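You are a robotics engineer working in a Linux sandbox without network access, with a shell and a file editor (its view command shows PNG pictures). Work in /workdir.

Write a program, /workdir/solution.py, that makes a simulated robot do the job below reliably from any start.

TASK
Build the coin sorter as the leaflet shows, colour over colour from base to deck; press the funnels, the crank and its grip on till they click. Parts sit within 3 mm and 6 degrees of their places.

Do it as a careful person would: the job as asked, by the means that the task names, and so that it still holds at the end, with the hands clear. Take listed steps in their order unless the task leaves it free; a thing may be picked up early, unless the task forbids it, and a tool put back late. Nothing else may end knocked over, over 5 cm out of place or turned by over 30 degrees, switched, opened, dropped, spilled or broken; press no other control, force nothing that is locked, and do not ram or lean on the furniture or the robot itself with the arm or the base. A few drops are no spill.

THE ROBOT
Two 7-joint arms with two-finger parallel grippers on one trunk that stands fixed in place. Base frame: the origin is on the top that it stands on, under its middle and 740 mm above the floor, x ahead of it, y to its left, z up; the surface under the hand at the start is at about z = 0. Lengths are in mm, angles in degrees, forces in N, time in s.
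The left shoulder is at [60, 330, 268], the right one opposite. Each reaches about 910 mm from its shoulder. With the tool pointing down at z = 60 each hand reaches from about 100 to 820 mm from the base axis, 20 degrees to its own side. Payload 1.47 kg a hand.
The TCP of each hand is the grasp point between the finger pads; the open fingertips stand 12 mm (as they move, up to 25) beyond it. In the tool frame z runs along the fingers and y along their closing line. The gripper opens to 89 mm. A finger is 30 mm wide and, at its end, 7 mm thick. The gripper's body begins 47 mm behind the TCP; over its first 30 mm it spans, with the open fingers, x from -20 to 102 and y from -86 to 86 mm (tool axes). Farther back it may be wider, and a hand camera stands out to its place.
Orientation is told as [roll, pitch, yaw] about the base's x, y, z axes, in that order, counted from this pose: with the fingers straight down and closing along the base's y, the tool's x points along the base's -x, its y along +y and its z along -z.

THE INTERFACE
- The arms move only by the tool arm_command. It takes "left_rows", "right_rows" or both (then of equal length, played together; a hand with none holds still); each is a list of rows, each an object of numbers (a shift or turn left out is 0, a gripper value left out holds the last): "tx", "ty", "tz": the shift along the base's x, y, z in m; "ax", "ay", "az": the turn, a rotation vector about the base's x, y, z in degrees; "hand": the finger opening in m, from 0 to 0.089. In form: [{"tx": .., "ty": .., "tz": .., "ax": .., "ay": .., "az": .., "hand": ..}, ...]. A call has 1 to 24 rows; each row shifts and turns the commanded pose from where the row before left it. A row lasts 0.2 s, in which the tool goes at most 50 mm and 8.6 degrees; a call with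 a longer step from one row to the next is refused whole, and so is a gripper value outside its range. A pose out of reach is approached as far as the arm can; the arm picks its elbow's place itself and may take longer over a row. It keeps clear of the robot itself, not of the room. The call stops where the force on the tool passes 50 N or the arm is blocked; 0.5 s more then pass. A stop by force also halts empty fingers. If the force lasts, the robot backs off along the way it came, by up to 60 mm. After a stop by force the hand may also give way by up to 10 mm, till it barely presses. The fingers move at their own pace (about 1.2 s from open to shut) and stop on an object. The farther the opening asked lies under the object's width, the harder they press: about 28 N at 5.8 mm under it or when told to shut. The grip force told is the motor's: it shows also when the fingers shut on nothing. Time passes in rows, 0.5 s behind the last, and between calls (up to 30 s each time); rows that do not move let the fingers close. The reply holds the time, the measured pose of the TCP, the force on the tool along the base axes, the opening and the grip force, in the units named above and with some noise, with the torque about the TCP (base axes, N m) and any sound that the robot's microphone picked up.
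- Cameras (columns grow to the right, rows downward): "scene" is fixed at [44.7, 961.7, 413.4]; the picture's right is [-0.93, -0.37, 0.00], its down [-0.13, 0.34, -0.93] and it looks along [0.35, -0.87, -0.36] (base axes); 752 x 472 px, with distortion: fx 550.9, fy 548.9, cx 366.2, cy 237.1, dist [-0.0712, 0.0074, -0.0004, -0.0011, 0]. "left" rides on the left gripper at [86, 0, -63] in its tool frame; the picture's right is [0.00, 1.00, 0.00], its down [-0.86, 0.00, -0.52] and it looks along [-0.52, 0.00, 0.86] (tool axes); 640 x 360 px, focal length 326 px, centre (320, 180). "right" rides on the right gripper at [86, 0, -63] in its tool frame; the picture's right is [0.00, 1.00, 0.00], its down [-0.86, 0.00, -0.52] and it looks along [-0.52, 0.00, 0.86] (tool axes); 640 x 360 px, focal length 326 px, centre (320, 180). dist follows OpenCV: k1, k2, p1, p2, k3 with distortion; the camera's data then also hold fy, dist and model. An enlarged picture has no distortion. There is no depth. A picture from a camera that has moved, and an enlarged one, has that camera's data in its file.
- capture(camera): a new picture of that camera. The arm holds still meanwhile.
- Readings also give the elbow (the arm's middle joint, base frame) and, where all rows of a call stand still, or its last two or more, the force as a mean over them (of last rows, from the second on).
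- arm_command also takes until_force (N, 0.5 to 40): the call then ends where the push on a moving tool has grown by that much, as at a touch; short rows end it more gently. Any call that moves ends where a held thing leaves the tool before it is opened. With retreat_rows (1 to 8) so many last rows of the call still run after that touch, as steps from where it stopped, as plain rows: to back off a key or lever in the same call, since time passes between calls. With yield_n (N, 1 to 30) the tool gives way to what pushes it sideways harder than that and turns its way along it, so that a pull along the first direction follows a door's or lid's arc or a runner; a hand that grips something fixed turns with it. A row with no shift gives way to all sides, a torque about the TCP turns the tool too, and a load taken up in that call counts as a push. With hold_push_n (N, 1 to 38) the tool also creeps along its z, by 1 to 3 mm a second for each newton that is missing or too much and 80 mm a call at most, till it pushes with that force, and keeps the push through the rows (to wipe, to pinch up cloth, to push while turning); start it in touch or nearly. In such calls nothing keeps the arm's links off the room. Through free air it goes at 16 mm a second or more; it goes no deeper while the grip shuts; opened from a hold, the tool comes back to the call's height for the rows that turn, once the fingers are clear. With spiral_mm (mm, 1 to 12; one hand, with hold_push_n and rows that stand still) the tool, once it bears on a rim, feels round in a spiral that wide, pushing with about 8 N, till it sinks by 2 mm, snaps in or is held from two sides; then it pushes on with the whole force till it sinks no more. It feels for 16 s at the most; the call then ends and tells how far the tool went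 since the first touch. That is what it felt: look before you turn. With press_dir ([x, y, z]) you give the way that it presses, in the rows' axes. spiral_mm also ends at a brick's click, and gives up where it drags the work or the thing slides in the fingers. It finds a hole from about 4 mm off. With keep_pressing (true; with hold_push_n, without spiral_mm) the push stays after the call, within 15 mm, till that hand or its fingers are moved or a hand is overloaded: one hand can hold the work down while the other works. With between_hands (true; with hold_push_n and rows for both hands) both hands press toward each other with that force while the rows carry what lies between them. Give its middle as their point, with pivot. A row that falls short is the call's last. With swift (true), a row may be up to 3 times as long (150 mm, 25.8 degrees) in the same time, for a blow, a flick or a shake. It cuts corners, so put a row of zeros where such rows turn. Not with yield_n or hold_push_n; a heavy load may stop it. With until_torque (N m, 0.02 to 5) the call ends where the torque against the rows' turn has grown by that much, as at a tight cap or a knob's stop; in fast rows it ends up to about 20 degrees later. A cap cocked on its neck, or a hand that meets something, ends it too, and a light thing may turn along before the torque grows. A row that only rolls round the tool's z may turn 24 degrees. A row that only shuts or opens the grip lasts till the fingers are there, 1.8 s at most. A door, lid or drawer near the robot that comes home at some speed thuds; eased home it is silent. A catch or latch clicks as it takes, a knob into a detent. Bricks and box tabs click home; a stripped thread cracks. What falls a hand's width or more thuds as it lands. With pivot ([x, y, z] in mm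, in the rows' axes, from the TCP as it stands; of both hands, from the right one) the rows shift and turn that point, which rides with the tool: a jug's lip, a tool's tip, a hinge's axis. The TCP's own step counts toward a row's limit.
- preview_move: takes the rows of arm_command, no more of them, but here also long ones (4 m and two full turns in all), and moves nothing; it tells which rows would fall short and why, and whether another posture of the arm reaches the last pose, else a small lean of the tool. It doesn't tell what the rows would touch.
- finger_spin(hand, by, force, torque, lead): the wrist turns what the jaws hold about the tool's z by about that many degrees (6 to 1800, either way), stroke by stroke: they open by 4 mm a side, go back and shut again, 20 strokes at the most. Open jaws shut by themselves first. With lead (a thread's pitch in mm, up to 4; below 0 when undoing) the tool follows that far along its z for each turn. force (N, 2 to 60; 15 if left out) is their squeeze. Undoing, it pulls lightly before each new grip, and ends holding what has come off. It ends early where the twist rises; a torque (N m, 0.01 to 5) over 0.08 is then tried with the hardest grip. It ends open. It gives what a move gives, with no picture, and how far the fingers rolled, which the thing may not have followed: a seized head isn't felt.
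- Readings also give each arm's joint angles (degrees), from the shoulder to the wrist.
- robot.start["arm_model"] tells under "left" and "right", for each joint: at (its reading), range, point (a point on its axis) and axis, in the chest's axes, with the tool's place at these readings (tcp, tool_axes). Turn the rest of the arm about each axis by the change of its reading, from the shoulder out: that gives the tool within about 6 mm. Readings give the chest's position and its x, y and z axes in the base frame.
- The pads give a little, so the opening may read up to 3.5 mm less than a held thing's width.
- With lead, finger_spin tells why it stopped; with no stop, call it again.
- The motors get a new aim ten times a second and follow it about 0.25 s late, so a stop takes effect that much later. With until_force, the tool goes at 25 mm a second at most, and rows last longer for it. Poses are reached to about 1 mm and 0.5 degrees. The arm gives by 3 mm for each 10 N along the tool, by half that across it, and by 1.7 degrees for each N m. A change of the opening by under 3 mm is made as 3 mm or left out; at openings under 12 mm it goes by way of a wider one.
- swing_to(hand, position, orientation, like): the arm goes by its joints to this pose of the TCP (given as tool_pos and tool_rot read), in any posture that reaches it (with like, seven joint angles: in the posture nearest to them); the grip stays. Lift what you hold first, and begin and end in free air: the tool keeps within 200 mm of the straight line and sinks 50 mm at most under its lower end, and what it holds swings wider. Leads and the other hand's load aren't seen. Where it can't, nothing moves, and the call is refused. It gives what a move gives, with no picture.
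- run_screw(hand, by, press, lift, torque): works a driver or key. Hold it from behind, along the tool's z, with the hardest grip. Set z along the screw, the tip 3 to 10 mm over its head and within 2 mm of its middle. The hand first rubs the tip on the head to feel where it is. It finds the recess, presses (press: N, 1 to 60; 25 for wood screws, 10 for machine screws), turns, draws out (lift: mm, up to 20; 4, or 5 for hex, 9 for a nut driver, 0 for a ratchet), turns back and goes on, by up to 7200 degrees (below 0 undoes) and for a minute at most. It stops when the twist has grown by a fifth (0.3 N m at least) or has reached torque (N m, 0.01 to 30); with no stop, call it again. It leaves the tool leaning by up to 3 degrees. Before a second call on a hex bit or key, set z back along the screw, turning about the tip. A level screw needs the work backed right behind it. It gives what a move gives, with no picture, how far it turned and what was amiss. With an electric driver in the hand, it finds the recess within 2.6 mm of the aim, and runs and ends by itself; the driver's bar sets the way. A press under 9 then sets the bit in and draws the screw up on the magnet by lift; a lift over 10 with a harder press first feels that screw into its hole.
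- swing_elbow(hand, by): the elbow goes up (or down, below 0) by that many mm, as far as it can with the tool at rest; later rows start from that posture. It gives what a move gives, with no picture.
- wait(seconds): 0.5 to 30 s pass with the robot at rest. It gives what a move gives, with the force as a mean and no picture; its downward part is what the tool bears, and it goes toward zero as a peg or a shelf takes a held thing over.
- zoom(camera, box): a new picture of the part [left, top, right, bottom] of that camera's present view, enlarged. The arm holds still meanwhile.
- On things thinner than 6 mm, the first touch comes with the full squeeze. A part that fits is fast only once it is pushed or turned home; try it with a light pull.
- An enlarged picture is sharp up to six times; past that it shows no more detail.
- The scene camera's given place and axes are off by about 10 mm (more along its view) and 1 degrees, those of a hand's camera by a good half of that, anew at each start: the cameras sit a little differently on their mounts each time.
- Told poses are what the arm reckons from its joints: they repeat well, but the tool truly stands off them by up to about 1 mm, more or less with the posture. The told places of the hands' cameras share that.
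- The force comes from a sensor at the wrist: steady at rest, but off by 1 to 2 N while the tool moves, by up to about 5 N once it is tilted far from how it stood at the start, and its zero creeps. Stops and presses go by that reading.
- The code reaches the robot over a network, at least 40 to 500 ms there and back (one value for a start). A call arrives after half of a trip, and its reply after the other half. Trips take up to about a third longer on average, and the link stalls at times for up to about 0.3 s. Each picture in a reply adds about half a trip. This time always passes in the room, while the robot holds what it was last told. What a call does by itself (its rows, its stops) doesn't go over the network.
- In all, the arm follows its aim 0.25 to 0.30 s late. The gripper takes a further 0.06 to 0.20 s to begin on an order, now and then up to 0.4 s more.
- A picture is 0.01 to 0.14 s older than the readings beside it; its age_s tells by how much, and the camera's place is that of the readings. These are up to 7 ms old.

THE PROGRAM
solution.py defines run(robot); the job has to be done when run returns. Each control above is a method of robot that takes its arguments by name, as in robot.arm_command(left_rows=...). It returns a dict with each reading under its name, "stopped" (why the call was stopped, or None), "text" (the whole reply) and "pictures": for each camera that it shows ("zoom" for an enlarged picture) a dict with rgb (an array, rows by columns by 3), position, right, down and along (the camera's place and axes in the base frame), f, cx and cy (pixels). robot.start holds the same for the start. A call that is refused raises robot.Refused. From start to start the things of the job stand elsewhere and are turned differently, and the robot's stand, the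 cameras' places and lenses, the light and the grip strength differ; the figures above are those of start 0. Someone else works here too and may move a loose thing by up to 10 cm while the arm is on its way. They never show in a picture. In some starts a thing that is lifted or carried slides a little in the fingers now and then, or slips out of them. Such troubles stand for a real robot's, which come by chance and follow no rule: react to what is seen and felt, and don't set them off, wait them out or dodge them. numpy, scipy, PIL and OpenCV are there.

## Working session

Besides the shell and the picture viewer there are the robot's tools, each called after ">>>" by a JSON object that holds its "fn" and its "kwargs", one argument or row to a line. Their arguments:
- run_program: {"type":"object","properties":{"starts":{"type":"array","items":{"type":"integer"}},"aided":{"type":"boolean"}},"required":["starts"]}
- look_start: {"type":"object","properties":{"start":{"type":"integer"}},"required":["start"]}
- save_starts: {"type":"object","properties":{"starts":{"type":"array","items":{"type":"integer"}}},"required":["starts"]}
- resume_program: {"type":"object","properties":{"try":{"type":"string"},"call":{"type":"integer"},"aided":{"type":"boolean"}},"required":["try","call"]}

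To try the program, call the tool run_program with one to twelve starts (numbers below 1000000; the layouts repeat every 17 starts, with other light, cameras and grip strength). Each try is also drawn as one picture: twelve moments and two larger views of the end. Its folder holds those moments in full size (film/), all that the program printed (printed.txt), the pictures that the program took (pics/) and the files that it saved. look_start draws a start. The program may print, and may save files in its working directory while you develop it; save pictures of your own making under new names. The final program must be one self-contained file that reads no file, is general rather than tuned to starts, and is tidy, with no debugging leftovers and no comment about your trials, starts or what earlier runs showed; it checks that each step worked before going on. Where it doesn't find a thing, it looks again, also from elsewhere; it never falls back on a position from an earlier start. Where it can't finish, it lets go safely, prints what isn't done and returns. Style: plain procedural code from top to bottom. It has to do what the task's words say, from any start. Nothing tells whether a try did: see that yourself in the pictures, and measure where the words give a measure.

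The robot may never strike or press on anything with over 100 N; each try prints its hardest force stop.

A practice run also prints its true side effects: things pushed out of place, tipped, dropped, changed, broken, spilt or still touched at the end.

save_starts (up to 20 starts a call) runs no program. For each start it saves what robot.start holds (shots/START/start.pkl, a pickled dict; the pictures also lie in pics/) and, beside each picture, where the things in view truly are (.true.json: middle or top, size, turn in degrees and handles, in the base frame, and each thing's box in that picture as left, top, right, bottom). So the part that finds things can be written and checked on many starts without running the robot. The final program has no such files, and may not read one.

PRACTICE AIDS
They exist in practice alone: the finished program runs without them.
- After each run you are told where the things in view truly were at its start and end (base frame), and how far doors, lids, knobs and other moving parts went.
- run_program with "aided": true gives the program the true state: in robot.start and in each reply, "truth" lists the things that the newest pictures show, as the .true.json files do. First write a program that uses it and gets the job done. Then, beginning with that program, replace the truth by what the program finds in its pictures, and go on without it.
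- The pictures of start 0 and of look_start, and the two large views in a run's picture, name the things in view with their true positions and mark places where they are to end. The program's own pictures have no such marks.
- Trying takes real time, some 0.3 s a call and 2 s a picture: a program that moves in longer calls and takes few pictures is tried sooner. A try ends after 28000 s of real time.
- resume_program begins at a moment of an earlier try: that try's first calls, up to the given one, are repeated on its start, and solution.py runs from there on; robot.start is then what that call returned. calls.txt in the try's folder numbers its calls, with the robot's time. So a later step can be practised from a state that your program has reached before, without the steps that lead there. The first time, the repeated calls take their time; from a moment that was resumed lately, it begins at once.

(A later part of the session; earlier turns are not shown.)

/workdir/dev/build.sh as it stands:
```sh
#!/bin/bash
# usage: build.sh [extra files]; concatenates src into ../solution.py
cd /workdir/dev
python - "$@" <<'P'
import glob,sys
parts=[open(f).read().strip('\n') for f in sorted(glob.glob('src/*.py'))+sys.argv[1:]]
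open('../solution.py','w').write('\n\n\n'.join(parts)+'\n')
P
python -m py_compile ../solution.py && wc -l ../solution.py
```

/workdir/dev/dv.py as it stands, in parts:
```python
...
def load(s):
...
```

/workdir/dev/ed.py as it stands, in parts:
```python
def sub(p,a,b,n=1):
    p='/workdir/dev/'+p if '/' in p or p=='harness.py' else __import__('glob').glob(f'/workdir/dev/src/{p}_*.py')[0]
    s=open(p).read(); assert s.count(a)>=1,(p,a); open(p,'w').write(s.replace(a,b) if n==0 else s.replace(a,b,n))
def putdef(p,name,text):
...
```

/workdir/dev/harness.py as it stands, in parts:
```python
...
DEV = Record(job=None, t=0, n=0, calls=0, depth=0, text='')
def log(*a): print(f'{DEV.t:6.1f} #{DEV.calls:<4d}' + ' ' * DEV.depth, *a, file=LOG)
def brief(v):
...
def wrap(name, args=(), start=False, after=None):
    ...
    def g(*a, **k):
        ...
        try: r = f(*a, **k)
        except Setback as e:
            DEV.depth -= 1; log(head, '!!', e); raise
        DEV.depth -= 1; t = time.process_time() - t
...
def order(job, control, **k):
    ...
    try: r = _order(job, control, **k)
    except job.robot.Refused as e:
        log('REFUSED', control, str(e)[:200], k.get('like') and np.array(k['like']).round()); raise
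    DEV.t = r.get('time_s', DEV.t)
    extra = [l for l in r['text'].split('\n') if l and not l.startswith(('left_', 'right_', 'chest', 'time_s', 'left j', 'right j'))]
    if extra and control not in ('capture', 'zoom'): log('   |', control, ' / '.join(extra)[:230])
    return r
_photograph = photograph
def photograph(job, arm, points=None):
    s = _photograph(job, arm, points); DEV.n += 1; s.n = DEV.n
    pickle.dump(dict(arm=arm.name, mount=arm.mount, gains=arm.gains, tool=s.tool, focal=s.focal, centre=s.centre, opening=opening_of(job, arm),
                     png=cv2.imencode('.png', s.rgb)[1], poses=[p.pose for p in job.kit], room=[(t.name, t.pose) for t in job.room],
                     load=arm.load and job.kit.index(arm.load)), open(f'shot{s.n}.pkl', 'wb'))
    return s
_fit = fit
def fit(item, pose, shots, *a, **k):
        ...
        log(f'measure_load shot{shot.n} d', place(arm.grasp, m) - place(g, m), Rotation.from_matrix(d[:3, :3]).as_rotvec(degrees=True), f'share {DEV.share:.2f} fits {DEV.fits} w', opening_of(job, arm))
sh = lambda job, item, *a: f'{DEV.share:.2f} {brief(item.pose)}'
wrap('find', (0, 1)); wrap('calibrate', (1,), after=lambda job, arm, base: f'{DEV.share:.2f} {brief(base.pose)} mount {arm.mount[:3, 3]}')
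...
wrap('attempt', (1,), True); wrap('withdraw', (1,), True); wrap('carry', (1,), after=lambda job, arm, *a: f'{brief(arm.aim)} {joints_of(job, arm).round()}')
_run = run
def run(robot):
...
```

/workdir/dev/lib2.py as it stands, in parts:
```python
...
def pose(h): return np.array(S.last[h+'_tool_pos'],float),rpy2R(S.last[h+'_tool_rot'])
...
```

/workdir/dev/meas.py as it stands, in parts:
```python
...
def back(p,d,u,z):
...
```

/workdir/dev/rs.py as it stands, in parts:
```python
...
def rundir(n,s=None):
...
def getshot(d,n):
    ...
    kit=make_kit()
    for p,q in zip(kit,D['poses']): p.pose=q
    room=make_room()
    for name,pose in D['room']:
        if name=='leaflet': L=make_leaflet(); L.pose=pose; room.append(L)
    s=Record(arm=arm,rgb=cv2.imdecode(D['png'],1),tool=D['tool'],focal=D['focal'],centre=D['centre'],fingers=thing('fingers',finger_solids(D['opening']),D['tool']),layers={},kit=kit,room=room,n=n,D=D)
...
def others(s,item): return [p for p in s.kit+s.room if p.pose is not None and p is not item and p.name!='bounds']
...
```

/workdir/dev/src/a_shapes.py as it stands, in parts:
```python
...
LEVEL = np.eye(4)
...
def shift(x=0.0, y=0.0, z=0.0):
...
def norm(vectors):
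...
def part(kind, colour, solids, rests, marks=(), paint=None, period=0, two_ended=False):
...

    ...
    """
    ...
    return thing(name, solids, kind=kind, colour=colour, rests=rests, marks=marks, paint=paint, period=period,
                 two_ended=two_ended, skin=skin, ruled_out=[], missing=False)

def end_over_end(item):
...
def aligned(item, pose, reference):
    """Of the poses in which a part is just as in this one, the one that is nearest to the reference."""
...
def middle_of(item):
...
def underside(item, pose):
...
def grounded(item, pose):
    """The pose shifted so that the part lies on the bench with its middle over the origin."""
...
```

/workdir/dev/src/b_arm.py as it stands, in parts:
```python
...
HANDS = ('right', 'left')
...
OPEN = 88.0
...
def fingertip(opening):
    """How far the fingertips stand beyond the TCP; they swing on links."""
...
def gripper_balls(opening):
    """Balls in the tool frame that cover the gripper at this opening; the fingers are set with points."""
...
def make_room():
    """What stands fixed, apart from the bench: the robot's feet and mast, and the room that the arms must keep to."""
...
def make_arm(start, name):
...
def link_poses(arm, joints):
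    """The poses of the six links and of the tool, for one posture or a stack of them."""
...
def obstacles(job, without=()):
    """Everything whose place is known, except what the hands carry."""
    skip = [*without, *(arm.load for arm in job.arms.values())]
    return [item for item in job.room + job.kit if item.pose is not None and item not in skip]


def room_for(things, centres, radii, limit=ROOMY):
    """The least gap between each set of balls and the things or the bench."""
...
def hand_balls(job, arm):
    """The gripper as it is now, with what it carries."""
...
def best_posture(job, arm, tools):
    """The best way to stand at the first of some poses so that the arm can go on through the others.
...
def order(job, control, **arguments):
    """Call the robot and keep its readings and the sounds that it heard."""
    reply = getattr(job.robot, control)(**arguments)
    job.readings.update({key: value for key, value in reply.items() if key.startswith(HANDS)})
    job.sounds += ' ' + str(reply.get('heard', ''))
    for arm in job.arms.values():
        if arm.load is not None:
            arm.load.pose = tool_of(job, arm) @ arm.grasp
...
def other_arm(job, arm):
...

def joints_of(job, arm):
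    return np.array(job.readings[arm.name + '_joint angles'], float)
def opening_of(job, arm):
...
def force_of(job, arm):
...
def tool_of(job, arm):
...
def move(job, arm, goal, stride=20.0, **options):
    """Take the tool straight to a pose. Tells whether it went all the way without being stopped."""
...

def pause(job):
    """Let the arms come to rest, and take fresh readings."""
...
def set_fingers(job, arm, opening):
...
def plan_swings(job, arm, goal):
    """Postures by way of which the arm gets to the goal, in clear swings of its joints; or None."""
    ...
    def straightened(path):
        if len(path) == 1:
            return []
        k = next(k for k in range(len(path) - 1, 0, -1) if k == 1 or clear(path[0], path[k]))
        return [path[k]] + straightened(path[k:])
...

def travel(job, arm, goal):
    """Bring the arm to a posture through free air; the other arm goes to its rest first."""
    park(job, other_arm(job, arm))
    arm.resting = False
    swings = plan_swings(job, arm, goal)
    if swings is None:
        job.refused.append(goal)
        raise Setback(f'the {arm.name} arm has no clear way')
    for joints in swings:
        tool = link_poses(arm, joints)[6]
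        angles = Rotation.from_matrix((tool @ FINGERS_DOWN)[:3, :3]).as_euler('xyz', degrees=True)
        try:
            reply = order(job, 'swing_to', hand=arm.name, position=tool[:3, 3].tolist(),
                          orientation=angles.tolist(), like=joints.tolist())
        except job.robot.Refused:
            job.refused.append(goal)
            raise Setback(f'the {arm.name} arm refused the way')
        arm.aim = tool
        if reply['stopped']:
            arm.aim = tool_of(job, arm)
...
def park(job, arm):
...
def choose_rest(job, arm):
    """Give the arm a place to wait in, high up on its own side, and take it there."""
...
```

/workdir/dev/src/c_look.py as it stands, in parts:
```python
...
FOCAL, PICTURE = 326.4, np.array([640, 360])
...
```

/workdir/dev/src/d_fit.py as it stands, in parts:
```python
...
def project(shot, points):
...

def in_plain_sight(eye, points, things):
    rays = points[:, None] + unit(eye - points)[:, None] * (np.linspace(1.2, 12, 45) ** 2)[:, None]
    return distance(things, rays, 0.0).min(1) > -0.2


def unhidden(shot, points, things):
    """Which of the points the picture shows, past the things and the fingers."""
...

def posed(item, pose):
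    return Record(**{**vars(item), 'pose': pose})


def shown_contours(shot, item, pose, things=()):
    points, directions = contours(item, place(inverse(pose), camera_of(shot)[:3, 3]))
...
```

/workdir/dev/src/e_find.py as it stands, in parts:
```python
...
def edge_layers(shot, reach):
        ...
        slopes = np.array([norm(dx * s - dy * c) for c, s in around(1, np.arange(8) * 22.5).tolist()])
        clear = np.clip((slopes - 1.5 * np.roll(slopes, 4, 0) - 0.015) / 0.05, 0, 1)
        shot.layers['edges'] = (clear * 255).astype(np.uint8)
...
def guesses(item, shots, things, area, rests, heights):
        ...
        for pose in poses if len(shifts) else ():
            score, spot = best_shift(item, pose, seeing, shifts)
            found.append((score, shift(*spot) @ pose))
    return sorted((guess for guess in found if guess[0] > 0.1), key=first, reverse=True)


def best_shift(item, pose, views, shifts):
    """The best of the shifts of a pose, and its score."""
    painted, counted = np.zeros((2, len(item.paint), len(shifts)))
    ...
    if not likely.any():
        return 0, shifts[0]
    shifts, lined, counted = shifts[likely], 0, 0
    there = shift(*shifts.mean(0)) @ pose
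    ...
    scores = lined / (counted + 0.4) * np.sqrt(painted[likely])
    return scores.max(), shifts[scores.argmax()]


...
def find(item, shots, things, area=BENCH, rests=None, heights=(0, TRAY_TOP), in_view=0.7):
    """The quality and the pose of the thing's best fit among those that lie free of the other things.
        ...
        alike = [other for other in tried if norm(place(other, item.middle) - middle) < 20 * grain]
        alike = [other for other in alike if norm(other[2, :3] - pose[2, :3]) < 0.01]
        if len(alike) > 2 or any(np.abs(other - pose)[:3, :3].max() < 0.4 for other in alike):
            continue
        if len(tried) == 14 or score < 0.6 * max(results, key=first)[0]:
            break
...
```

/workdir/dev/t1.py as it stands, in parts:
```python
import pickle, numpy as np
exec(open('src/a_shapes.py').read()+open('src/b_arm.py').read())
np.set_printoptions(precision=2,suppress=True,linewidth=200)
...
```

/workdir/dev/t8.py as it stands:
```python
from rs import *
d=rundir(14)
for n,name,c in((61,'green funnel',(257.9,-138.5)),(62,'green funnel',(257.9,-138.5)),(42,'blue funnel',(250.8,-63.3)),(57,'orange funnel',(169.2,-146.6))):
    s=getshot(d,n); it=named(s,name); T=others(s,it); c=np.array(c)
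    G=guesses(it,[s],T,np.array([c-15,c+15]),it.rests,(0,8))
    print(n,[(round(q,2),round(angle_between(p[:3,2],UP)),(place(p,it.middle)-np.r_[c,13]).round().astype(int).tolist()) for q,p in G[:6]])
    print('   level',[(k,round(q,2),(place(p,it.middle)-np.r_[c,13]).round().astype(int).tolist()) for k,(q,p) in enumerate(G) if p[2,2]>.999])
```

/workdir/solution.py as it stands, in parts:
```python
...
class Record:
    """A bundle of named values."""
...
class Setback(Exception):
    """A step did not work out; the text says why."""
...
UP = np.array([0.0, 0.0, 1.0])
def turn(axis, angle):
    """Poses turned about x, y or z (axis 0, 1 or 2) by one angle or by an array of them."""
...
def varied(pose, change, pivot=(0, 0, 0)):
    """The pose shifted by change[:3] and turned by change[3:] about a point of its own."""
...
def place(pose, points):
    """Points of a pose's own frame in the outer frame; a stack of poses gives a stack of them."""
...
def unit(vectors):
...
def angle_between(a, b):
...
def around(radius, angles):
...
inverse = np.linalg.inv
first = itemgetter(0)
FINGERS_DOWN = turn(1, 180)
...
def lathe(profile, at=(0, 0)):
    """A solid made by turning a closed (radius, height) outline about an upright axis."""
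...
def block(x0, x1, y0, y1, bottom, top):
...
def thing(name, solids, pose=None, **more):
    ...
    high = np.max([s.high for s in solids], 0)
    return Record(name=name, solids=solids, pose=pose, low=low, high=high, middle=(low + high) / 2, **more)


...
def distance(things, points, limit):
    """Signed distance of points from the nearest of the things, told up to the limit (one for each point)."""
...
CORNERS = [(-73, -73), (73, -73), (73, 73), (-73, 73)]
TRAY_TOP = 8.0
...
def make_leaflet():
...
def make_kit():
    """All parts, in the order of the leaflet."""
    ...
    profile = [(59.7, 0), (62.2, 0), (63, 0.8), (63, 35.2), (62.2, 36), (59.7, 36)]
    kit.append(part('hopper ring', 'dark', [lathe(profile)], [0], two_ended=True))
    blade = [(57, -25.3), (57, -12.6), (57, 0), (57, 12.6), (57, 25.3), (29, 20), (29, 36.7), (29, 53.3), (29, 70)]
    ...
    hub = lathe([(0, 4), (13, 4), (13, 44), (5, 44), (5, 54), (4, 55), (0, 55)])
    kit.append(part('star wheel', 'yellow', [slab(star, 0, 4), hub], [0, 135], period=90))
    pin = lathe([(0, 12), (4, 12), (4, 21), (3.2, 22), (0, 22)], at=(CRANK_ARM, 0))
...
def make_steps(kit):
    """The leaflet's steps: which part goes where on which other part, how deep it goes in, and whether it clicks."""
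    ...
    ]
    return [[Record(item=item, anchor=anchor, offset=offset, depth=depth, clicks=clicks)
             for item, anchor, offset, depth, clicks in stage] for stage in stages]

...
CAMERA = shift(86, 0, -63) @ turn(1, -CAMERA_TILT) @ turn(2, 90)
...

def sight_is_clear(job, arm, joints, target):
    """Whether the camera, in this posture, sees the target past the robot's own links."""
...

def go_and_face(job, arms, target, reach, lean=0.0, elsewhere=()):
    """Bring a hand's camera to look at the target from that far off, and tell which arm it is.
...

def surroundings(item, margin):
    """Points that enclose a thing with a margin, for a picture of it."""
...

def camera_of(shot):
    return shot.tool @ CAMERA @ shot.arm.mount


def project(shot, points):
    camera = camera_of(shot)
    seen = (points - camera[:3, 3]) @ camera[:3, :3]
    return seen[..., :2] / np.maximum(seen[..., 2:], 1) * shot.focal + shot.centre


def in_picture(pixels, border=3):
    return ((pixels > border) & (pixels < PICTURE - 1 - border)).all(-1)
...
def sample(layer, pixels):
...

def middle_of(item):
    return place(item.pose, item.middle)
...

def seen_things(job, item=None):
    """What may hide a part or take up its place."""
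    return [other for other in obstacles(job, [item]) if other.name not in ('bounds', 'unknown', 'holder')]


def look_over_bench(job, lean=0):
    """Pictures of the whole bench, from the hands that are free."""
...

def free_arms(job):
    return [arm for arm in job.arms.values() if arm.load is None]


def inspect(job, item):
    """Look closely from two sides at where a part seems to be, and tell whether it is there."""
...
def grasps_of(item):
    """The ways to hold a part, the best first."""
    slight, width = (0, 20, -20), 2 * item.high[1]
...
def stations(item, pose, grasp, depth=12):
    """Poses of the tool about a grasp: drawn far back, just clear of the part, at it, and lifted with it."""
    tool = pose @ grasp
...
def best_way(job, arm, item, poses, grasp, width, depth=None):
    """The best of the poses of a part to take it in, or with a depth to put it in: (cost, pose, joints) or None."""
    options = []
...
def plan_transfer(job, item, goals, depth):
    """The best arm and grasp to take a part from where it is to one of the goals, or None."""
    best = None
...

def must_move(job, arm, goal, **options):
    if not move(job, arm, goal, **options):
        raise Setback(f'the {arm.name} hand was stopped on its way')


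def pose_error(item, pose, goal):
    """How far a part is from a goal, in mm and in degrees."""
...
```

View /tmp/v.png

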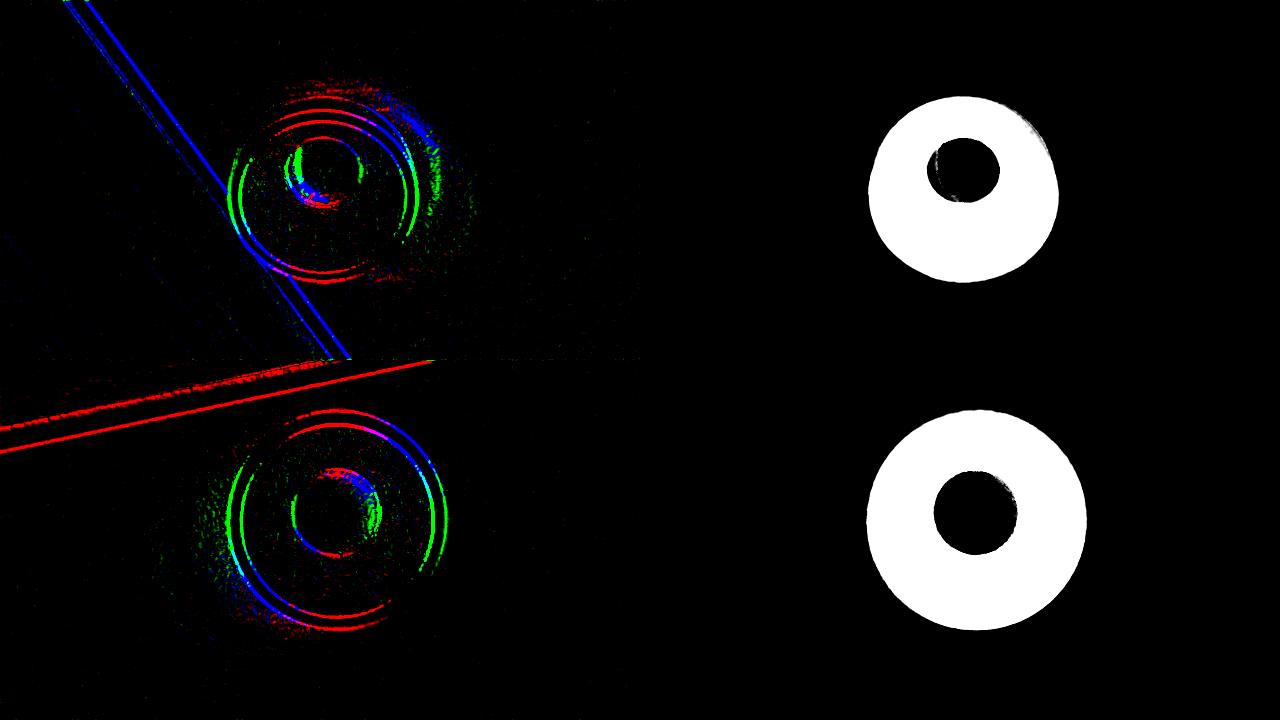

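```bash
cd /workdir/dev; python - <<'P'
from ed import *
sub('e',"- 0.015) / 0.05, 0, 1)","- 0.02) / 0.09, 0, 1)")
P
OMP_NUM_THREADS=1 python t8.py | sed 's/np.float64//g'; cat > t7.py <<'P'
from rs import *
import re
rng=np.random.default_rng(1); bad=0; tot=0; t0=time.time()
for r in sys.argv[1:]:
  d=rundir(*r.split(':'))
  for l in open(d+'/log.txt'):
    m=re.search(r'follow (.*?) \(?(?:shot\d+,)?shot(\d+)',l)
    if not m: continue
    s=getshot(d,int(m[2])); c=[p for p in s.kit if p.name==m[1] and p.pose is not None]
    it=min(c,key=lambda p:norm(project(s,middle_of(p))-PICTURE/2)); T=others(s,it); out=[]
    p0=it.pose
    for k in range(5):
        it.pose=shift(*rng.normal(0,3,3))@p0
        out.append(find(it,[s],T,np.array([middle_of(it)[:2]-15,middle_of(it)[:2]+15]),heights=(0,8,20) if it.kind=='deck' else (0,8),in_view=.3))
    q=np.array([o[0] for o in out]); tot+=5; bad+=(q<q.max()-.1).sum()
    if q.min()<q.max()-.1 or q.max()<.7: print(m[2],it.name[:9],q)
print(bad,'of',tot,time.time()-t0)
P
(OMP_NUM_THREADS=1 python t7.py 14 ) & OMP_NUM_THREADS=1 python t6.py 35 ; wait
```

```text
61 [((0.58), 0, [-1, -6, 0]), ((0.52), 16, [-1, -3, 4]), ((0.52), 16, [-1, 1, 12]), ((0.52), 16, [-1, -3, 4]), ((0.52), 16, [-1, -3, 4]), ((0.51), 16, [-1, -3, 4])]
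   level [(0, (0.58), [-1, -6, 0])]
62 [((0.61), 0, [-1, -1, 8]), ((0.6), 16, [-3, -3, 4]), ((0.59), 16, [-1, -3, 4]), ((0.58), 16, [-1, -3, 4]), ((0.58), 16, [-3, -3, 4]), ((0.57), 16, [-3, -3, 4])]
   level [(0, (0.61), [-1, -1, 8])]
42 [((0.59), 0, [1, -1, 8]), ((0.54), 16, [3, -3, 4]), ((0.53), 16, [1, 1, 12]), ((0.53), 16, [-1, -1, 12]), ((0.53), 16, [3, -1, 4]), ((0.52), 16, [3, -1, 4])]
   level [(0, (0.59), [1, -1, 8])]
57 [((0.59), 0, [1, 1, 0]), ((0.55), 16, [1, -1, 5]), ((0.54), 16, [1, -1, 5]), ((0.53), 16, [-1, -1, 5]), ((0.53), 16, [1, -3, 5]), ((0.53), 16, [3, 1, 5])]
   level [(0, (0.59), [1, 1, 0])]
35 green fun [0.44 0.87 0.53 0.49 0.48]
47 orange fu [0. 0. 0. 0. 0.]
52 green fun [0.45 0.88 0.88 0.88 0.44]
61 green fun [0.43 0.41 0.44 0.43 0.85]
10 of 180 34.22277212142944
35 83s leaflet 0.82 at [632.  80. 134.] ax[ 0.5 -0.   0.9] 3s; base 0.74 [0 0 0]; deck 0.73 [1 0 1]; hopperr 0.58 [1 0 2]; starwhe 0.64 [1 0 3]; greenfu 0.70 [ 2 -1 -3] 4s; redfunn 0.67 BAD[ 2 -1 -5] 2s; bluefun 0.53 [ 0 -1 -1] t16/18 4s; orangef 0.75 [ 1 -1 -1] 7s; greentu 0.70 [ 2 -2 -1]; redtube 0.65 [ 1 -1 -1]; bluetub 0.71 [ 1 -2 -1]; oranget 0.77 [ 1 -1  1]; pillar 0.70 [ 1  0 -1]; pillar 0.66 [ 1 -2  0]; pillar 0.66 [ 1 -1  0]; pillar 0.69 [ 1 -1 -1]; crank 0.61 at [413. 232.  21.] ax[ 0. -0.  1.] 39s; grip 0.67 at [511. 123.  11.] ax[ 0.7  0.7 -0. ] 9s
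```

```bash
cd /workdir/dev; python - <<'P'
from ed import *
sub('e',"norm(other[2, :3] - pose[2, :3]) < 0.01","norm(other[2] - pose[2]) < 0.01")
sub('e',"len(alike) > 2 or","len(alike) > 1 or")
sub('e','len(tried) == 14','len(tried) == 16')
sub('e','''            score, spot = best_shift(item, pose, seeing, shifts)
            found.append((score, shift(*spot) @ pose))
''','''            found += best_shifts(item, pose, seeing, shifts)
''')
sub('e','''def best_shift(item, pose, views, shifts):
    """The best of the shifts of a pose, and its score."""''','''def best_shifts(item, pose, views, shifts):
    """The score and the shifted pose for the best of the shifts at each height."""''')
sub('e',"        return 0, shifts[0]\n","        return []\n")
sub('e',"    return scores.max(), shifts[scores.argmax()]\n","""    best = [np.argmax(scores * (shifts[:, 2] == height)) for height in np.unique(shifts[:, 2])]
    return [(scores[k], shift(*shifts[k]) @ pose) for k in best]
""")
P
(OMP_NUM_THREADS=1 python t7.py 14; OMP_NUM_THREADS=1 python t6.py 37 ) & OMP_NUM_THREADS=1 python t6.py 35 41; wait
```

```text
35 green fun [0.87 0.87 0.87 0.9  0.48]
47 orange fu [0. 0. 0. 0. 0.]
1 of 180 38.73782920837402
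37 84s leaflet 0.64 at [572.  83. 134.] ax[0.5 0.  0.9] 4s; base 0.71 [ 1  0 -1]; deck 0.64 [ 1 -1  0]; hopperr 0.55 [ 0 -2  0]; starwhe 0.50 [ 0 -2  0] 2s; greenfu 0.65 [ 1 -1  0] 4s; redfunn 0.66 [ 0 -1  0] 4s; bluefun 0.71 [ 1 -1  1] 3s; orangef 0.69 [ 0  0 -1] 6s; greentu 0.70 [ 1 -2 -3]; redtube 0.74 [ 1 -1  0]; bluetub 0.67 [ 0 -1 -1]; oranget 0.75 [ 0 -1  1]; pillar 0.71 [1 0 0]; pillar 0.69 [ 0  0 -1]; pillar 0.69 [1 1 1]; pillar 0.68 [-1 -1 -2]; crank 0.60 at [361. 282.  21.] ax[-0.  0.  1.] 32s; grip 0.55 at [457. 102.  11.] ax[-0.1  1.   0. ] 15s
35 87s leaflet 0.82 at [632.  80. 134.] ax[ 0.5 -0.   0.9] 3s; base 0.74 [1 0 0]; deck 0.73 [1 0 1]; hopperr 0.59 [1 0 2]; starwhe 0.64 [1 0 3] 2s; greenfu 0.70 [ 2 -1 -3] 4s; redfunn 0.67 BAD[ 2 -1 -4] 3s; bluefun 0.53 [ 0 -1 -1] t16/18 4s; orangef 0.75 [ 1 -1 -1] 8s; greentu 0.70 [ 2 -2 -1]; redtube 0.66 [ 1 -1  0]; bluetub 0.71 [ 1 -2 -1]; oranget 0.77 [ 1 -1  1]; pillar 0.70 [ 1  0 -1]; pillar 0.67 [ 1 -2 -1]; pillar 0.66 [ 1 -1  0]; pillar 0.69 [ 1 -1 -1]; crank 0.61 at [413. 232.  21.] ax[ 0. -0.  1.] 39s; grip 0.67 at [510. 123.  12.] ax[ 0.7  0.7 -0. ] 10s
41 78s leaflet 0.77 at [643.  -4. 134.] ax[ 0.5 -0.   0.9] 3s; base 0.69 [ 1 -1  0]; deck 0.76 [2 0 2]; hopperr 0.61 [ 2 -2  1]; starwhe 0.65 [ 2 -1  1] 2s; greenfu 0.72 [ 0 -1 -3] 3s; redfunn 0.67 [-1 -1 -2] 3s; bluefun 0.57 [ 1 -1 -1] 5s; orangef 0.70 [-1 -2 -1] 9s; greentu 0.71 [ 1 -2 -3] t90/90; redtube 0.86 [ 0 -1 -2] t90/90; bluetub 0.78 [-1 -1 -2]; oranget 0.76 [ 1 -1  0] 2s; pillar 0.77 [ 0  0 -1]; pillar 0.73 [ 1  0 -1]; pillar 0.70 [ 0 -2  0]; pillar 0.69 [ 0 -1 -1]; crank 0.61 at [409. 224.  21.] ax[-0.  0.  1.] 27s; grip 0.71 at [355. 459.  12.] ax[-0. -1.  0.] 12s
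```

```bash
cd /workdir/dev; python - <<'P'
from ed import *
sub('a',"middle=(low + high) / 2, **more)","middle=(low + high) / 2,\n                  missing=pose is None, **more)")
sub('a',", ruled_out=[], missing=False)",", ruled_out=[], origin=None)")
sub('a','''    return [[Record(item=item, anchor=anchor, offset=offset, depth=depth, clicks=clicks)
             for item, anchor, offset, depth, clicks in stage] for stage in stages]''','''    return [Record(stage=number, item=item, anchor=anchor, offset=offset, depth=depth, clicks=clicks, clicked=False,
                   tries=0) for number, stage in enumerate(stages) for item, anchor, offset, depth, clicks in stage]


def goal_of(step):
    return step.anchor.pose @ step.offset''')
sub('b',"if item.pose is not None and item not in skip]","if not item.missing and item not in skip]")
sub('b','''def room_for(''','''def seen_things(job, item=None):
    """What may hide a part or take up its place."""
    return [other for other in obstacles(job, [item]) if other.name not in ('bounds', 'unknown', 'holder')]


def room_for(''')
sub('b','''    reply = getattr(job.robot, control)(**arguments)
''','''    try:
        reply = getattr(job.robot, control)(**arguments)
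    except job.robot.Refused:
        raise Setback(f'the robot refused {control}') from None
''')
sub('b','''def joints_of(''','''def free_arms(job):
    return [arm for arm in job.arms.values() if arm.load is None]


def joints_of(''')
sub('b','''def pause(job):''','''def must_move(job, arm, goal, **options):
    if not move(job, arm, goal, **options):
        raise Setback(f'the {arm.name} hand was stopped on its way')


def pause(job):''')
putdef('b','travel','''
def travel(job, arm, goal):
    """Bring the arm to a posture through free air; the other arm goes to its rest first."""
    park(job, other_arm(job, arm))
    arm.resting = False
    job.refused.append(goal)
    swings = plan_swings(job, arm, goal)
    if swings is None:
        raise Setback(f'the {arm.name} arm has no clear way')
    for joints in swings:
        tool = link_poses(arm, joints)[6]
        angles = Rotation.from_matrix((tool @ FINGERS_DOWN)[:3, :3]).as_euler('xyz', degrees=True)
        reply = order(job, 'swing_to', hand=arm.name, position=tool[:3, 3].tolist(), orientation=angles.tolist(),
                      like=joints.tolist())
        arm.aim = tool_of(job, arm) if reply['stopped'] else tool
        if reply['stopped']:
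            raise Setback(f'the {arm.name} arm was stopped on its way')
    job.refused.pop()
''')
s=open('src/b_arm.py').read().replace('\n\n\n\n\n','\n\n\n'); open('src/b_arm.py','w').write(s)

sub('c','''def photograph(job, arm, points=None):
    """A picture from the hand's camera; with points given, it is enlarged to just hold them."""
    pause(job)
    box = None
    if points is not None:
''','''def photograph(job, arm, item=None, margin=12):
    """A picture from the hand's camera; with a thing given, it is enlarged to just hold that with a margin."""
    pause(job)
    box = None
    if item is not None:
        corners = np.mgrid[-1:2:2, -1:2:2, -1:2:2].reshape(3, -1).T
        points = place(item.pose, item.middle + corners * (item.high - item.middle + margin))
''')
putdef('c','surroundings','''
def look_around(job, arms, target, views, item=None, margin=25):
    """Pictures of a place, or of the thing there, each from another side; views are their distances and leans."""
    shots = []
    for reach, lean in views:
        arm = go_and_face(job, arms, target, reach, lean, [camera_of(shot)[:3, 3] for shot in shots], item)
        arms = [arm]
        shots.append(photograph(job, arm, item, margin))
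    return shots
''')
putdef('c','go_and_face','''
def go_and_face(job, arms, target, reach, lean=0.0, elsewhere=(), item=None):
    """Bring a hand's camera to look at the target from that far off, and tell which arm it is.

    The view leans from the vertical by about lean; it comes from another side than the places in elsewhere,
    and from one where little hides the thing.
    """
    points = target[None] + 10 * UP if item is None else place(item.pose, item.skin[::len(item.skin) // 30 + 1])
    for _ in range(5):
        options = []
        for tilt, yaw in ((tilt, yaw) for tilt in (0, 15, 30, 45) for yaw in range(0, 360, 30)):
            camera = shift(*target) @ turn(2, yaw + 90) @ turn(0, 180 - tilt) @ shift(z=-reach)
            tool = camera @ inverse(CAMERA)
            sameness = sum(max(0, 40 - angle_between(unit(eye - target), -camera[:3, 2])) for eye in elsewhere)
            shown = in_plain_sight(camera[:3, 3], points, seen_things(job, item)).mean()
            for arm in arms:
                balls = hand_balls(job, arm)
                gap = room_for(obstacles(job), place(tool, balls[:, :3]), balls[:, 3])
                found = best_posture(job, arm, [tool]) if gap > 20 else None
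                if found and sight_is_clear(job, arm, found[1], target):
                    cost = found[0] + 2 * abs(tilt - lean) + 3 * sameness - 150 * shown + 15 * arm.resting
                    options.append((cost, arm, found[1]))
        if not options:
            reach += 50
            continue
        _, arm, joints = min(options, key=first)
        try:
            travel(job, arm, joints)
            return arm
        except Setback:
            continue
    raise Setback('no camera can be brought to look there')
''')
sub('d','''def camera_of(shot):
    return shot.tool @ CAMERA @ shot.arm.mount


''','')
sub('d','''def in_plain_sight(eye, points, things):
    rays = points[:, None] + unit(eye - points)[:, None] * (np.linspace(1.2, 12, 45) ** 2)[:, None]
    return distance(things, rays, 0.0).min(1) > -0.2


''','')
sub('c','''def sight_is_clear(''','''def camera_of(shot):
    return shot.tool @ CAMERA @ shot.arm.mount


def in_plain_sight(eye, points, things):
    """Which of the points an eye sees past the things."""
    rays = points[:, None] + unit(eye - points)[:, None] * (np.linspace(1.2, 14, 50) ** 2)[:, None]
    return distance(things, rays, 0.0).min(1) > -0.2


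def sight_is_clear(''')
sub('d','''def posed(item, pose):
    return Record(**{**vars(item), 'pose': pose})


''','')
sub('a','''def middle_of(item):''','''def posed(item, pose):
    return Record(**{**vars(item), 'pose': pose})


def middle_of(item):''')
P
cat > src/f_survey.py <<'P'
# ---------------------------------------------------------------- learning where everything is

FOUND = 0.42
SURVEY = {'right': [(430, -260), (430, 0), (160, -220), (160, 20)],
          'left': [(430, 240), (430, 480), (200, 480), (190, 240)]}
SEARCH_ORDER = ['base', 'deck', 'hopper ring', 'star wheel', 'funnel', 'tube', 'pillar', 'crank', 'grip']


def area_around(point, reach):
    return np.array([point[:2] - reach, point[:2] + reach])


def loose_parts(job):
    return [item for item in job.kit if item not in job.built and not item.missing]


def look_over_bench(job, lean):
    """Pictures of the whole bench, from the hands that are free."""
    shots = []
    for name, targets in SURVEY.items():
        for target in targets:
            for arm in sorted(free_arms(job), key=lambda arm: arm.name != name):
                try:
                    go_and_face(job, [arm], np.array([*target, 0.0]), 430, lean)
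                except Setback:
                    continue
                if opening_of(job, arm) < OPEN - 5:
                    set_fingers(job, arm, OPEN)
                shots.append(photograph(job, arm))
                break
    if not shots:
        raise Setback('the bench cannot be looked over')
    return shots


def calibrate(job, arm, base):
    """Learn how the camera truly sits on this hand, from pictures of the base."""
    for _ in range(3):
        views = [(330, 15), (290, 30), (290, 30), (340, 45), (330, 30)]
        shots = look_around(job, [arm], middle_of(base), views, base, margin=0)
        sightings = [(shot, *find(base, [shot], [], area_around(middle_of(base), 95), heights=(0,))) for shot in shots]
        sightings = [(shot, pose) for shot, quality, pose in sightings if quality > 0.3]
        if len(sightings) < 3:
            continue
        corners = np.c_[CORNERS, np.full(4, base.high[2])]
        pixels = [project(shot, place(pose, corners)) for shot, pose in sightings]
        last = sightings[-1][1]
        rough = shift(*last[:2, 3]) @ turn(2, np.degrees(np.arctan2(last[1, 0], last[0, 0])))

        def misses(change):
            arm.mount = varied(np.eye(4), change[:6])
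            base.pose = rough @ shift(*change[6:8]) @ turn(2, change[8])
            return np.concatenate([(project(shot, place(base.pose, corners)) - seen).ravel()
                                   for (shot, _), seen in zip(sightings, pixels)] + [change[:3] / 6, change[3:6]])

        misses(least_squares(misses, np.zeros(9), loss='soft_l1').x)
        base.pose, share = fit(base, base.pose, shots, [3, 3, 0.01, 0.01, 0.01, 2], widths=(8, 5, 3, 2, 1.5),
                               mount_slack=[4, 4, 6, 1, 1, 1])
        if share > 0.55:
            return
    raise Setback(f'the {arm.name} camera cannot be calibrated on the base')


def heights_for(item):
    """What a part may lie on: the bench, a tray, the deck's strips or what it was last seen on."""
    heights = [0, TRAY_TOP] + [20] * (item.kind == 'deck')
    last = 0 if item.missing else underside(item, item.pose)
    return heights + [last] * bool(last > max(heights) + 4)


def note_pose(item, quality, pose):
    """Take a pose that was found for a part, if it is good enough; a round part gets its x axis upmost."""
    item.missing = quality < FOUND
    if not item.missing:
        upright = item.period or abs(pose[2, 2]) > 0.999
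        item.pose = pose if upright else pose @ turn(2, np.degrees(np.arctan2(pose[2, 1], pose[2, 0])))
    return not item.missing


def inspect(job, item):
    """Look closely from two sides at where a part seems to be, and tell whether it is there."""
    middle, reach = middle_of(item), 190 + norm(item.high - item.low) / 2
    shots = look_around(job, free_arms(job), middle, [(reach, 35)] * 2, item)
    return note_pose(item, *find(item, shots, seen_things(job, item), area_around(middle, 15),
                                 heights=heights_for(item)))


def check_loose_parts(job, shots):
    """Mark as missing the loose parts that the pictures should show and do not."""
    for item in loose_parts(job):
        things = seen_things(job, item)
        showing = [shot for shot in shots if shown_part(item, item.pose, [shot], things) > 0.9]
        if showing and settle(item, item.pose, showing, things, 3)[0] < 0.25:
            item.missing = True


def locate(job, item):
    """Search for a missing part: round the place where it was last, then over the whole bench from new angles."""
    item.ruled_out = []
    heights = [0, TRAY_TOP, 21] + [place(other.pose, 6 * UP)[2] for other in job.built if other.kind == 'deck']
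    for lean in ([None] if item.pose is not None else []) + [15, 30]:
        if lean is None:
            target = middle_of(item) * (1, 1, 0)
            shots, area = look_around(job, free_arms(job), target, [(420, 15)] * 2), area_around(target, 180)
        else:
            shots, area = look_over_bench(job, lean), BENCH
        check_loose_parts(job, shots)
        for _ in range(3):
            quality, pose = find(item, shots, seen_things(job), area, heights=heights)
            if not note_pose(item, 1.25 * quality, pose):
                break
            if inspect(job, item):
                item.ruled_out = []
                return True
            item.ruled_out.append(middle_of(item))
    return False


def survey(job):
    """Find the base, calibrate both cameras on it, and find the leaflet and the parts."""
    base, leaflet = job.kit[0], make_leaflet()
    unknown = thing('unknown', [block(90, 900, -900, 900, 0, 130), block(490, 900, -900, 900, 0, 280)], np.eye(4))
    job.room.append(unknown)
    for arm in job.arms.values():
        choose_rest(job, arm)
    shots = job.overview
    for lean in (0, 15, 30):
        shots += look_over_bench(job, lean)
        for arm in {shot.arm for shot in shots}:
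            balance_white(arm, [shot for shot in shots if shot.arm is arm])
        if note_pose(base, *max((find(base, [shot], [], heights=(0,)) for shot in shots), key=first)):
            break
    else:
        raise Setback('the base is not to be found')
    for arm in reversed(job.arms.values()):
        calibrate(job, arm, base)
    quality, pose = find(leaflet, shots, [], heights=(0,))
    job.room.append(thing('leaflet', leaflet.solids, pose) if quality > 0.15 else
                    thing('leaflet', [block(510, 900, -900, 900, 0, 280)], np.eye(4)))
    doubtful = []
    for item in sorted(job.kit[1:], key=lambda item: SEARCH_ORDER.index(item.kind)):
        rests = item.rests[:1] if item.kind in ('pillar', 'crank') else item.rests
        quality, pose = find(item, shots, seen_things(job), rests=rests, heights=heights_for(item))
        if note_pose(item, quality, pose) and (quality < 0.52 or item.kind == 'grip'):
            doubtful.append(item)
    job.room += [thing('holder', [lathe([(10, 0), (17, 0), (17, 21), (10, 21)])], shift(*item.pose[:2, 3]))
                 for item in loose_parts(job) if item.kind == 'pillar']
    if not any(item.missing for item in job.kit):
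        job.room.remove(unknown)
    for item in doubtful:
        inspect(job, item)
    for item in job.kit:
        if item.missing:
            locate(job, item)
    job.room = [item for item in job.room if item is not unknown]
P
cat > src/g_plan.py <<'P'
# ---------------------------------------------------------------- planning a transfer

CRUISING_HEIGHT = 135.0
PICK_PLAY, RELEASE_PLAY = 14.0, 10.0


def grasp_of(width, low, tilt=0, frame=LEVEL, across=None, cost=0):
    """A way to hold a part: the tool's pose in the part's frame, leaning by tilt from the z axis of a frame on it.

    The fingers reach down to the height low in that frame, and by across past its axis.
    """
    cos, sin = around(1, abs(tilt))
    across = 15 * cos + 10 * sin if across is None else across
    tip = shift(np.sign(tilt) * (15 * cos - across), 0, low + 15 * sin)
    pose = frame @ tip @ turn(1, tilt) @ FINGERS_DOWN @ shift(z=-fingertip(width))
    return Record(pose=pose, width=width, cost=cost + 0.8 * abs(tilt) + 5 * (tilt < 0))


def grasps_of(item):
    """The ways to hold a part, the best first."""
    slight, width = (0, 20, -20), 2 * item.high[1]
    if item.kind == 'deck':
        grasps = [grasp_of(12, 9, tilt, frame) for tilt in slight for frame in turn(2, range(0, 360, 30))]
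    elif item.kind == 'hopper ring':
        grasps = [grasp_of(5, 14, tilt, frame) for tilt in slight for frame in shift(60.6) @ turn(2, (90, 270))]
    elif item.kind == 'star wheel':
        grasps = [grasp_of(26, 22, tilt, frame) for tilt in slight for frame in turn(2, (0, 30, 60))]
    elif item.kind == 'crank':
        grasps = [grasp_of(22, 2.5, tilt, frame) for tilt in slight for frame in shift(3) @ turn(2, (0, 180))]
    else:
        low, low_aslant = {'tube': (38, 28), 'funnel': (13, 7), 'pillar': (74, 62), 'grip': (8, 2.5)}[item.kind]
        grasps = [grasp_of(width, low - abs(tilt) / 6, tilt) for tilt in (0, 15, -15, 30, -30)]
        grasps += [grasp_of(width, low_aslant, side * tilt, across=min(width / 2 - 2.5, 12))
                   for tilt in (45, 60, 75, 90) for side in (1, -1)]
    if item.kind == 'grip':
        endways = shift(z=15) @ turn(2, 90) @ turn(0, 90) @ turn(2, (0, 180))
        grasps += [grasp_of(30, -8, 0, frame, cost=90) for frame in endways]
    return sorted(grasps, key=lambda grasp: grasp.cost)


def stations(item, pose, grasp, depth=12):
    """Poses of the tool about a grasp: drawn far back, just clear of the part, at it, and lifted with it."""
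    tool = pose @ grasp
    clear = fingertip(0) - place(inverse(grasp), item.skin)[:, 2].min() + 8
    far = np.clip((CRUISING_HEIGHT + 25 - tool[2, 3]) / max(-tool[2, 2], 0.1), clear + 40, max(150, clear + 40))
    rise = max(CRUISING_HEIGHT - underside(item, pose), depth + 25)
    return tool @ shift(z=-far), tool @ shift(z=-clear), tool, shift(z=rise) @ tool


def crowding(job, item, pose, grasp, opening, depth=12):
    """How tight it is for the gripper on its way to and from a grasp; infinite where it would touch something."""
    far, near, tool, lifted = stations(item, pose, grasp, depth)
    balls = gripper_balls(opening)
    centres = place(np.array([far, near, (near + tool) / 2, tool, (tool + lifted) / 2, lifted]), balls[:, :3])
    radii = balls[:, 3] + 4 * (balls[:, 3] > 0)
    if (centres[..., 2] - radii).min() < np.clip(underside(item, pose), 0, TRAY_TOP) + 1:
        return np.inf
    gaps = (distance(obstacles(job, [item]), centres, radii + 20) - radii).min(0)
    return np.inf if gaps.min() < 1.2 else (np.exp(-gaps / 5) * (1 + radii / 2)).sum()


def best_way(job, arm, item, poses, grasp, width, depth=None):
    """The best of the poses of a part to take it in, or with a depth to put it in: (cost, pose, joints) or None."""
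    options, play = [], PICK_PLAY if depth is None else RELEASE_PLAY
    for pose in poses:
        tight = crowding(job, item, pose, grasp, width + play, depth or 12) if (pose @ grasp)[2, 2] < 0.1 else np.inf
        if np.isfinite(tight):
            far, _, tool, lifted = stations(item, pose, grasp, depth or 12)
            found = best_posture(job, arm, [far, tool, lifted] if depth is None else [lifted, tool, far])
            options += [(tight + found[0], pose, found[1])] if found else []
    return min(options, key=first, default=None)


def plan_transfer(job, item, goals, depth):
    """The best arm and grasp to take a part from where it is to one of the goals, or None."""
    best, poses = None, same_poses(item, item.pose)
    if item.two_ended:
        poses = np.concatenate([poses, poses @ end_over_end(item)])
    for grasp in grasps_of(item):
        if best and best.cost < grasp.cost + 45:
            break
        for arm in job.arms.values():
            take = best_way(job, arm, item, poses, grasp.pose, grasp.width)
            put = take and best_way(job, arm, item, goals, grasp.pose, grasp.width, depth)
            cost = put and grasp.cost + take[0] + put[0] + 10 * arm.resting
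            if put and (best is None or cost < best.cost):
                best = Record(cost=cost, arm=arm, grasp=grasp.pose, width=grasp.width, pose=take[1], joints=take[2])
    return best


def plan_step(job, step):
    return plan_transfer(job, step.item, same_poses(step.item, goal_of(step)), step.depth)


def plan_ahead(job, step):
    """The plan for a step as it would be once the steps before it are done."""
    poses = [item.pose for item in job.kit]
    for earlier in job.steps[:job.steps.index(step)]:
        earlier.item.pose = goal_of(earlier)
    plan = plan_step(job, step)
    for item, pose in zip(job.kit, poses):
        item.pose = pose
    return plan


def spare_places(job, item):
    """Up to three spots of bare bench that have much room about them, the best first."""
    spots = np.mgrid[140:520:20, -380:600:20, 0:1].reshape(3, -1).T.astype(float)
    radius = norm(item.high - item.low) / 2 + 12
    patch = np.vstack([around(radius * share, range(0, 360, 30)) for share in (0.4, 1)])
    patches = spots[:, None] + np.c_[patch, np.zeros(len(patch))]
    bare = np.max([(sample(colour_layer(shot, 'wood'), project(shot, patches))
                    * in_picture(project(shot, patches))).mean(1) for shot in job.overview], 0)
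    room = distance(obstacles(job, [item]), spots + 15 * UP, 120.0)
    room = np.minimum(room, distance(job.kit[:1], spots, 200.0) - 50)
    stretch = np.min([norm(spots[:, :2] - arm.shoulder[:2]) for arm in job.arms.values()], 0)
    merit, chosen = room - np.abs(stretch - 380) / 6, []
    for k in np.argsort(-merit):
        if bare[k] > 0.85 and room[k] > radius and all(norm(spots[k] - spot) > 90 for spot in chosen):
            chosen.append(spots[k])
    return chosen[:3]


def places_aside(job, item):
    """Sets of poses in which a part can be put down on the bench: upright if it stands well, else on its side."""
    rests = [LEVEL] * (item.kind != 'pillar') + [rest for rest in item.rests if abs(rest[2, 2]) < 0.5]
    spots, sets = spare_places(job, item), []
    for rest in rests:
        poses = turn(2, range(0, 360, 30)) @ grounded(item, rest)
        if not item.period and rest is not LEVEL:
            poses = np.concatenate([poses @ turn(2, 90), poses @ turn(2, 270)])
        sets += [shift(*spot) @ poses for spot in spots]
    return sets
P
cat > src/h_handle.py <<'P'
# ---------------------------------------------------------------- taking a part and putting it down

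def follow(job, item, shot):
    """Correct a part's pose by a picture in which it should be about where it was, and tell whether it is."""
    things, last = seen_things(job, item), item.pose
    quality, pose = max(settle(item, last, [shot], things, 2),
                        find(item, [shot], things, area_around(middle_of(item), 15), heights=heights_for(item),
                             in_view=0.3), key=first)
    if note_pose(item, quality, pose) and max(pose_error(item, pose, last)) < 8:
        item.pose = aligned(item, pose, last)
        return True
    return False


def holds_load(job, arm):
    return max(arm.width - 4.5, 1.5) < opening_of(job, arm) < arm.width + 3


def close_on(job, item, plan):
    """Go to a part, correct the grasp by two pictures on the way down, and close the fingers on it."""
    arm, item.pose, plan.arm.width = plan.arm, plan.pose, plan.width
    travel(job, arm, plan.joints)
    set_fingers(job, arm, plan.width + PICK_PLAY)
    for _ in range(2):
        if not follow(job, item, photograph(job, arm, item)):
            raise Setback(f'the {item.name} does not lie as it did')
        _, near, tool, _ = stations(item, item.pose, plan.grasp)
        must_move(job, arm, near, until_force=8)
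    item.missing = True
    if not move(job, arm, tool, stride=5, until_force=5) and norm((tool_of(job, arm) - tool)[:3, 3]) > 3:
        job.refused.append(plan.joints)
        raise Setback(f'the fingers met something on their way to the {item.name}')
    set_fingers(job, arm, 0)
    pause(job)
    if not holds_load(job, arm):
        raise Setback(f'the fingers did not close on the {item.name}')
    item.missing, item.origin = False, item.pose
    arm.load, arm.grasp = item, inverse(tool_of(job, arm)) @ item.pose
    arm.grasp[1, 3] += place(inverse(plan.grasp), item.middle)[1] - place(arm.grasp, item.middle)[1]


def take(job, item, plan):
    close_on(job, item, plan)
    arm, lifted = plan.arm, stations(item, item.pose, plan.grasp)[3]
    must_move(job, arm, shift(z=20) @ arm.aim, stride=5)
    must_move(job, arm, shift(z=lifted[2, 3] - arm.aim[2, 3]) @ arm.aim)


def carry(job, arm, goals, depth):
    """Bring the load high over the handiest of the goals, and tell which that is; None if none can be reached."""
    for _ in range(4):
        way = best_way(job, arm, arm.load, goals, inverse(arm.grasp), arm.width, depth)
        if way is None:
            return None
        try:
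            travel(job, arm, way[2])
            return way[1]
        except Setback:
            pause(job)
            if not holds_load(job, arm):
                raise
    return None


def measure_load(job, arm, shot):
    """Correct by a picture how the part sits in the fingers; it may have slid."""
    item, best = arm.load, (0, None)
    if not holds_load(job, arm):
        raise Setback(f'the {item.name} has slipped out')
    pivot = place(inverse(item.pose) @ shot.tool, 12 * UP)
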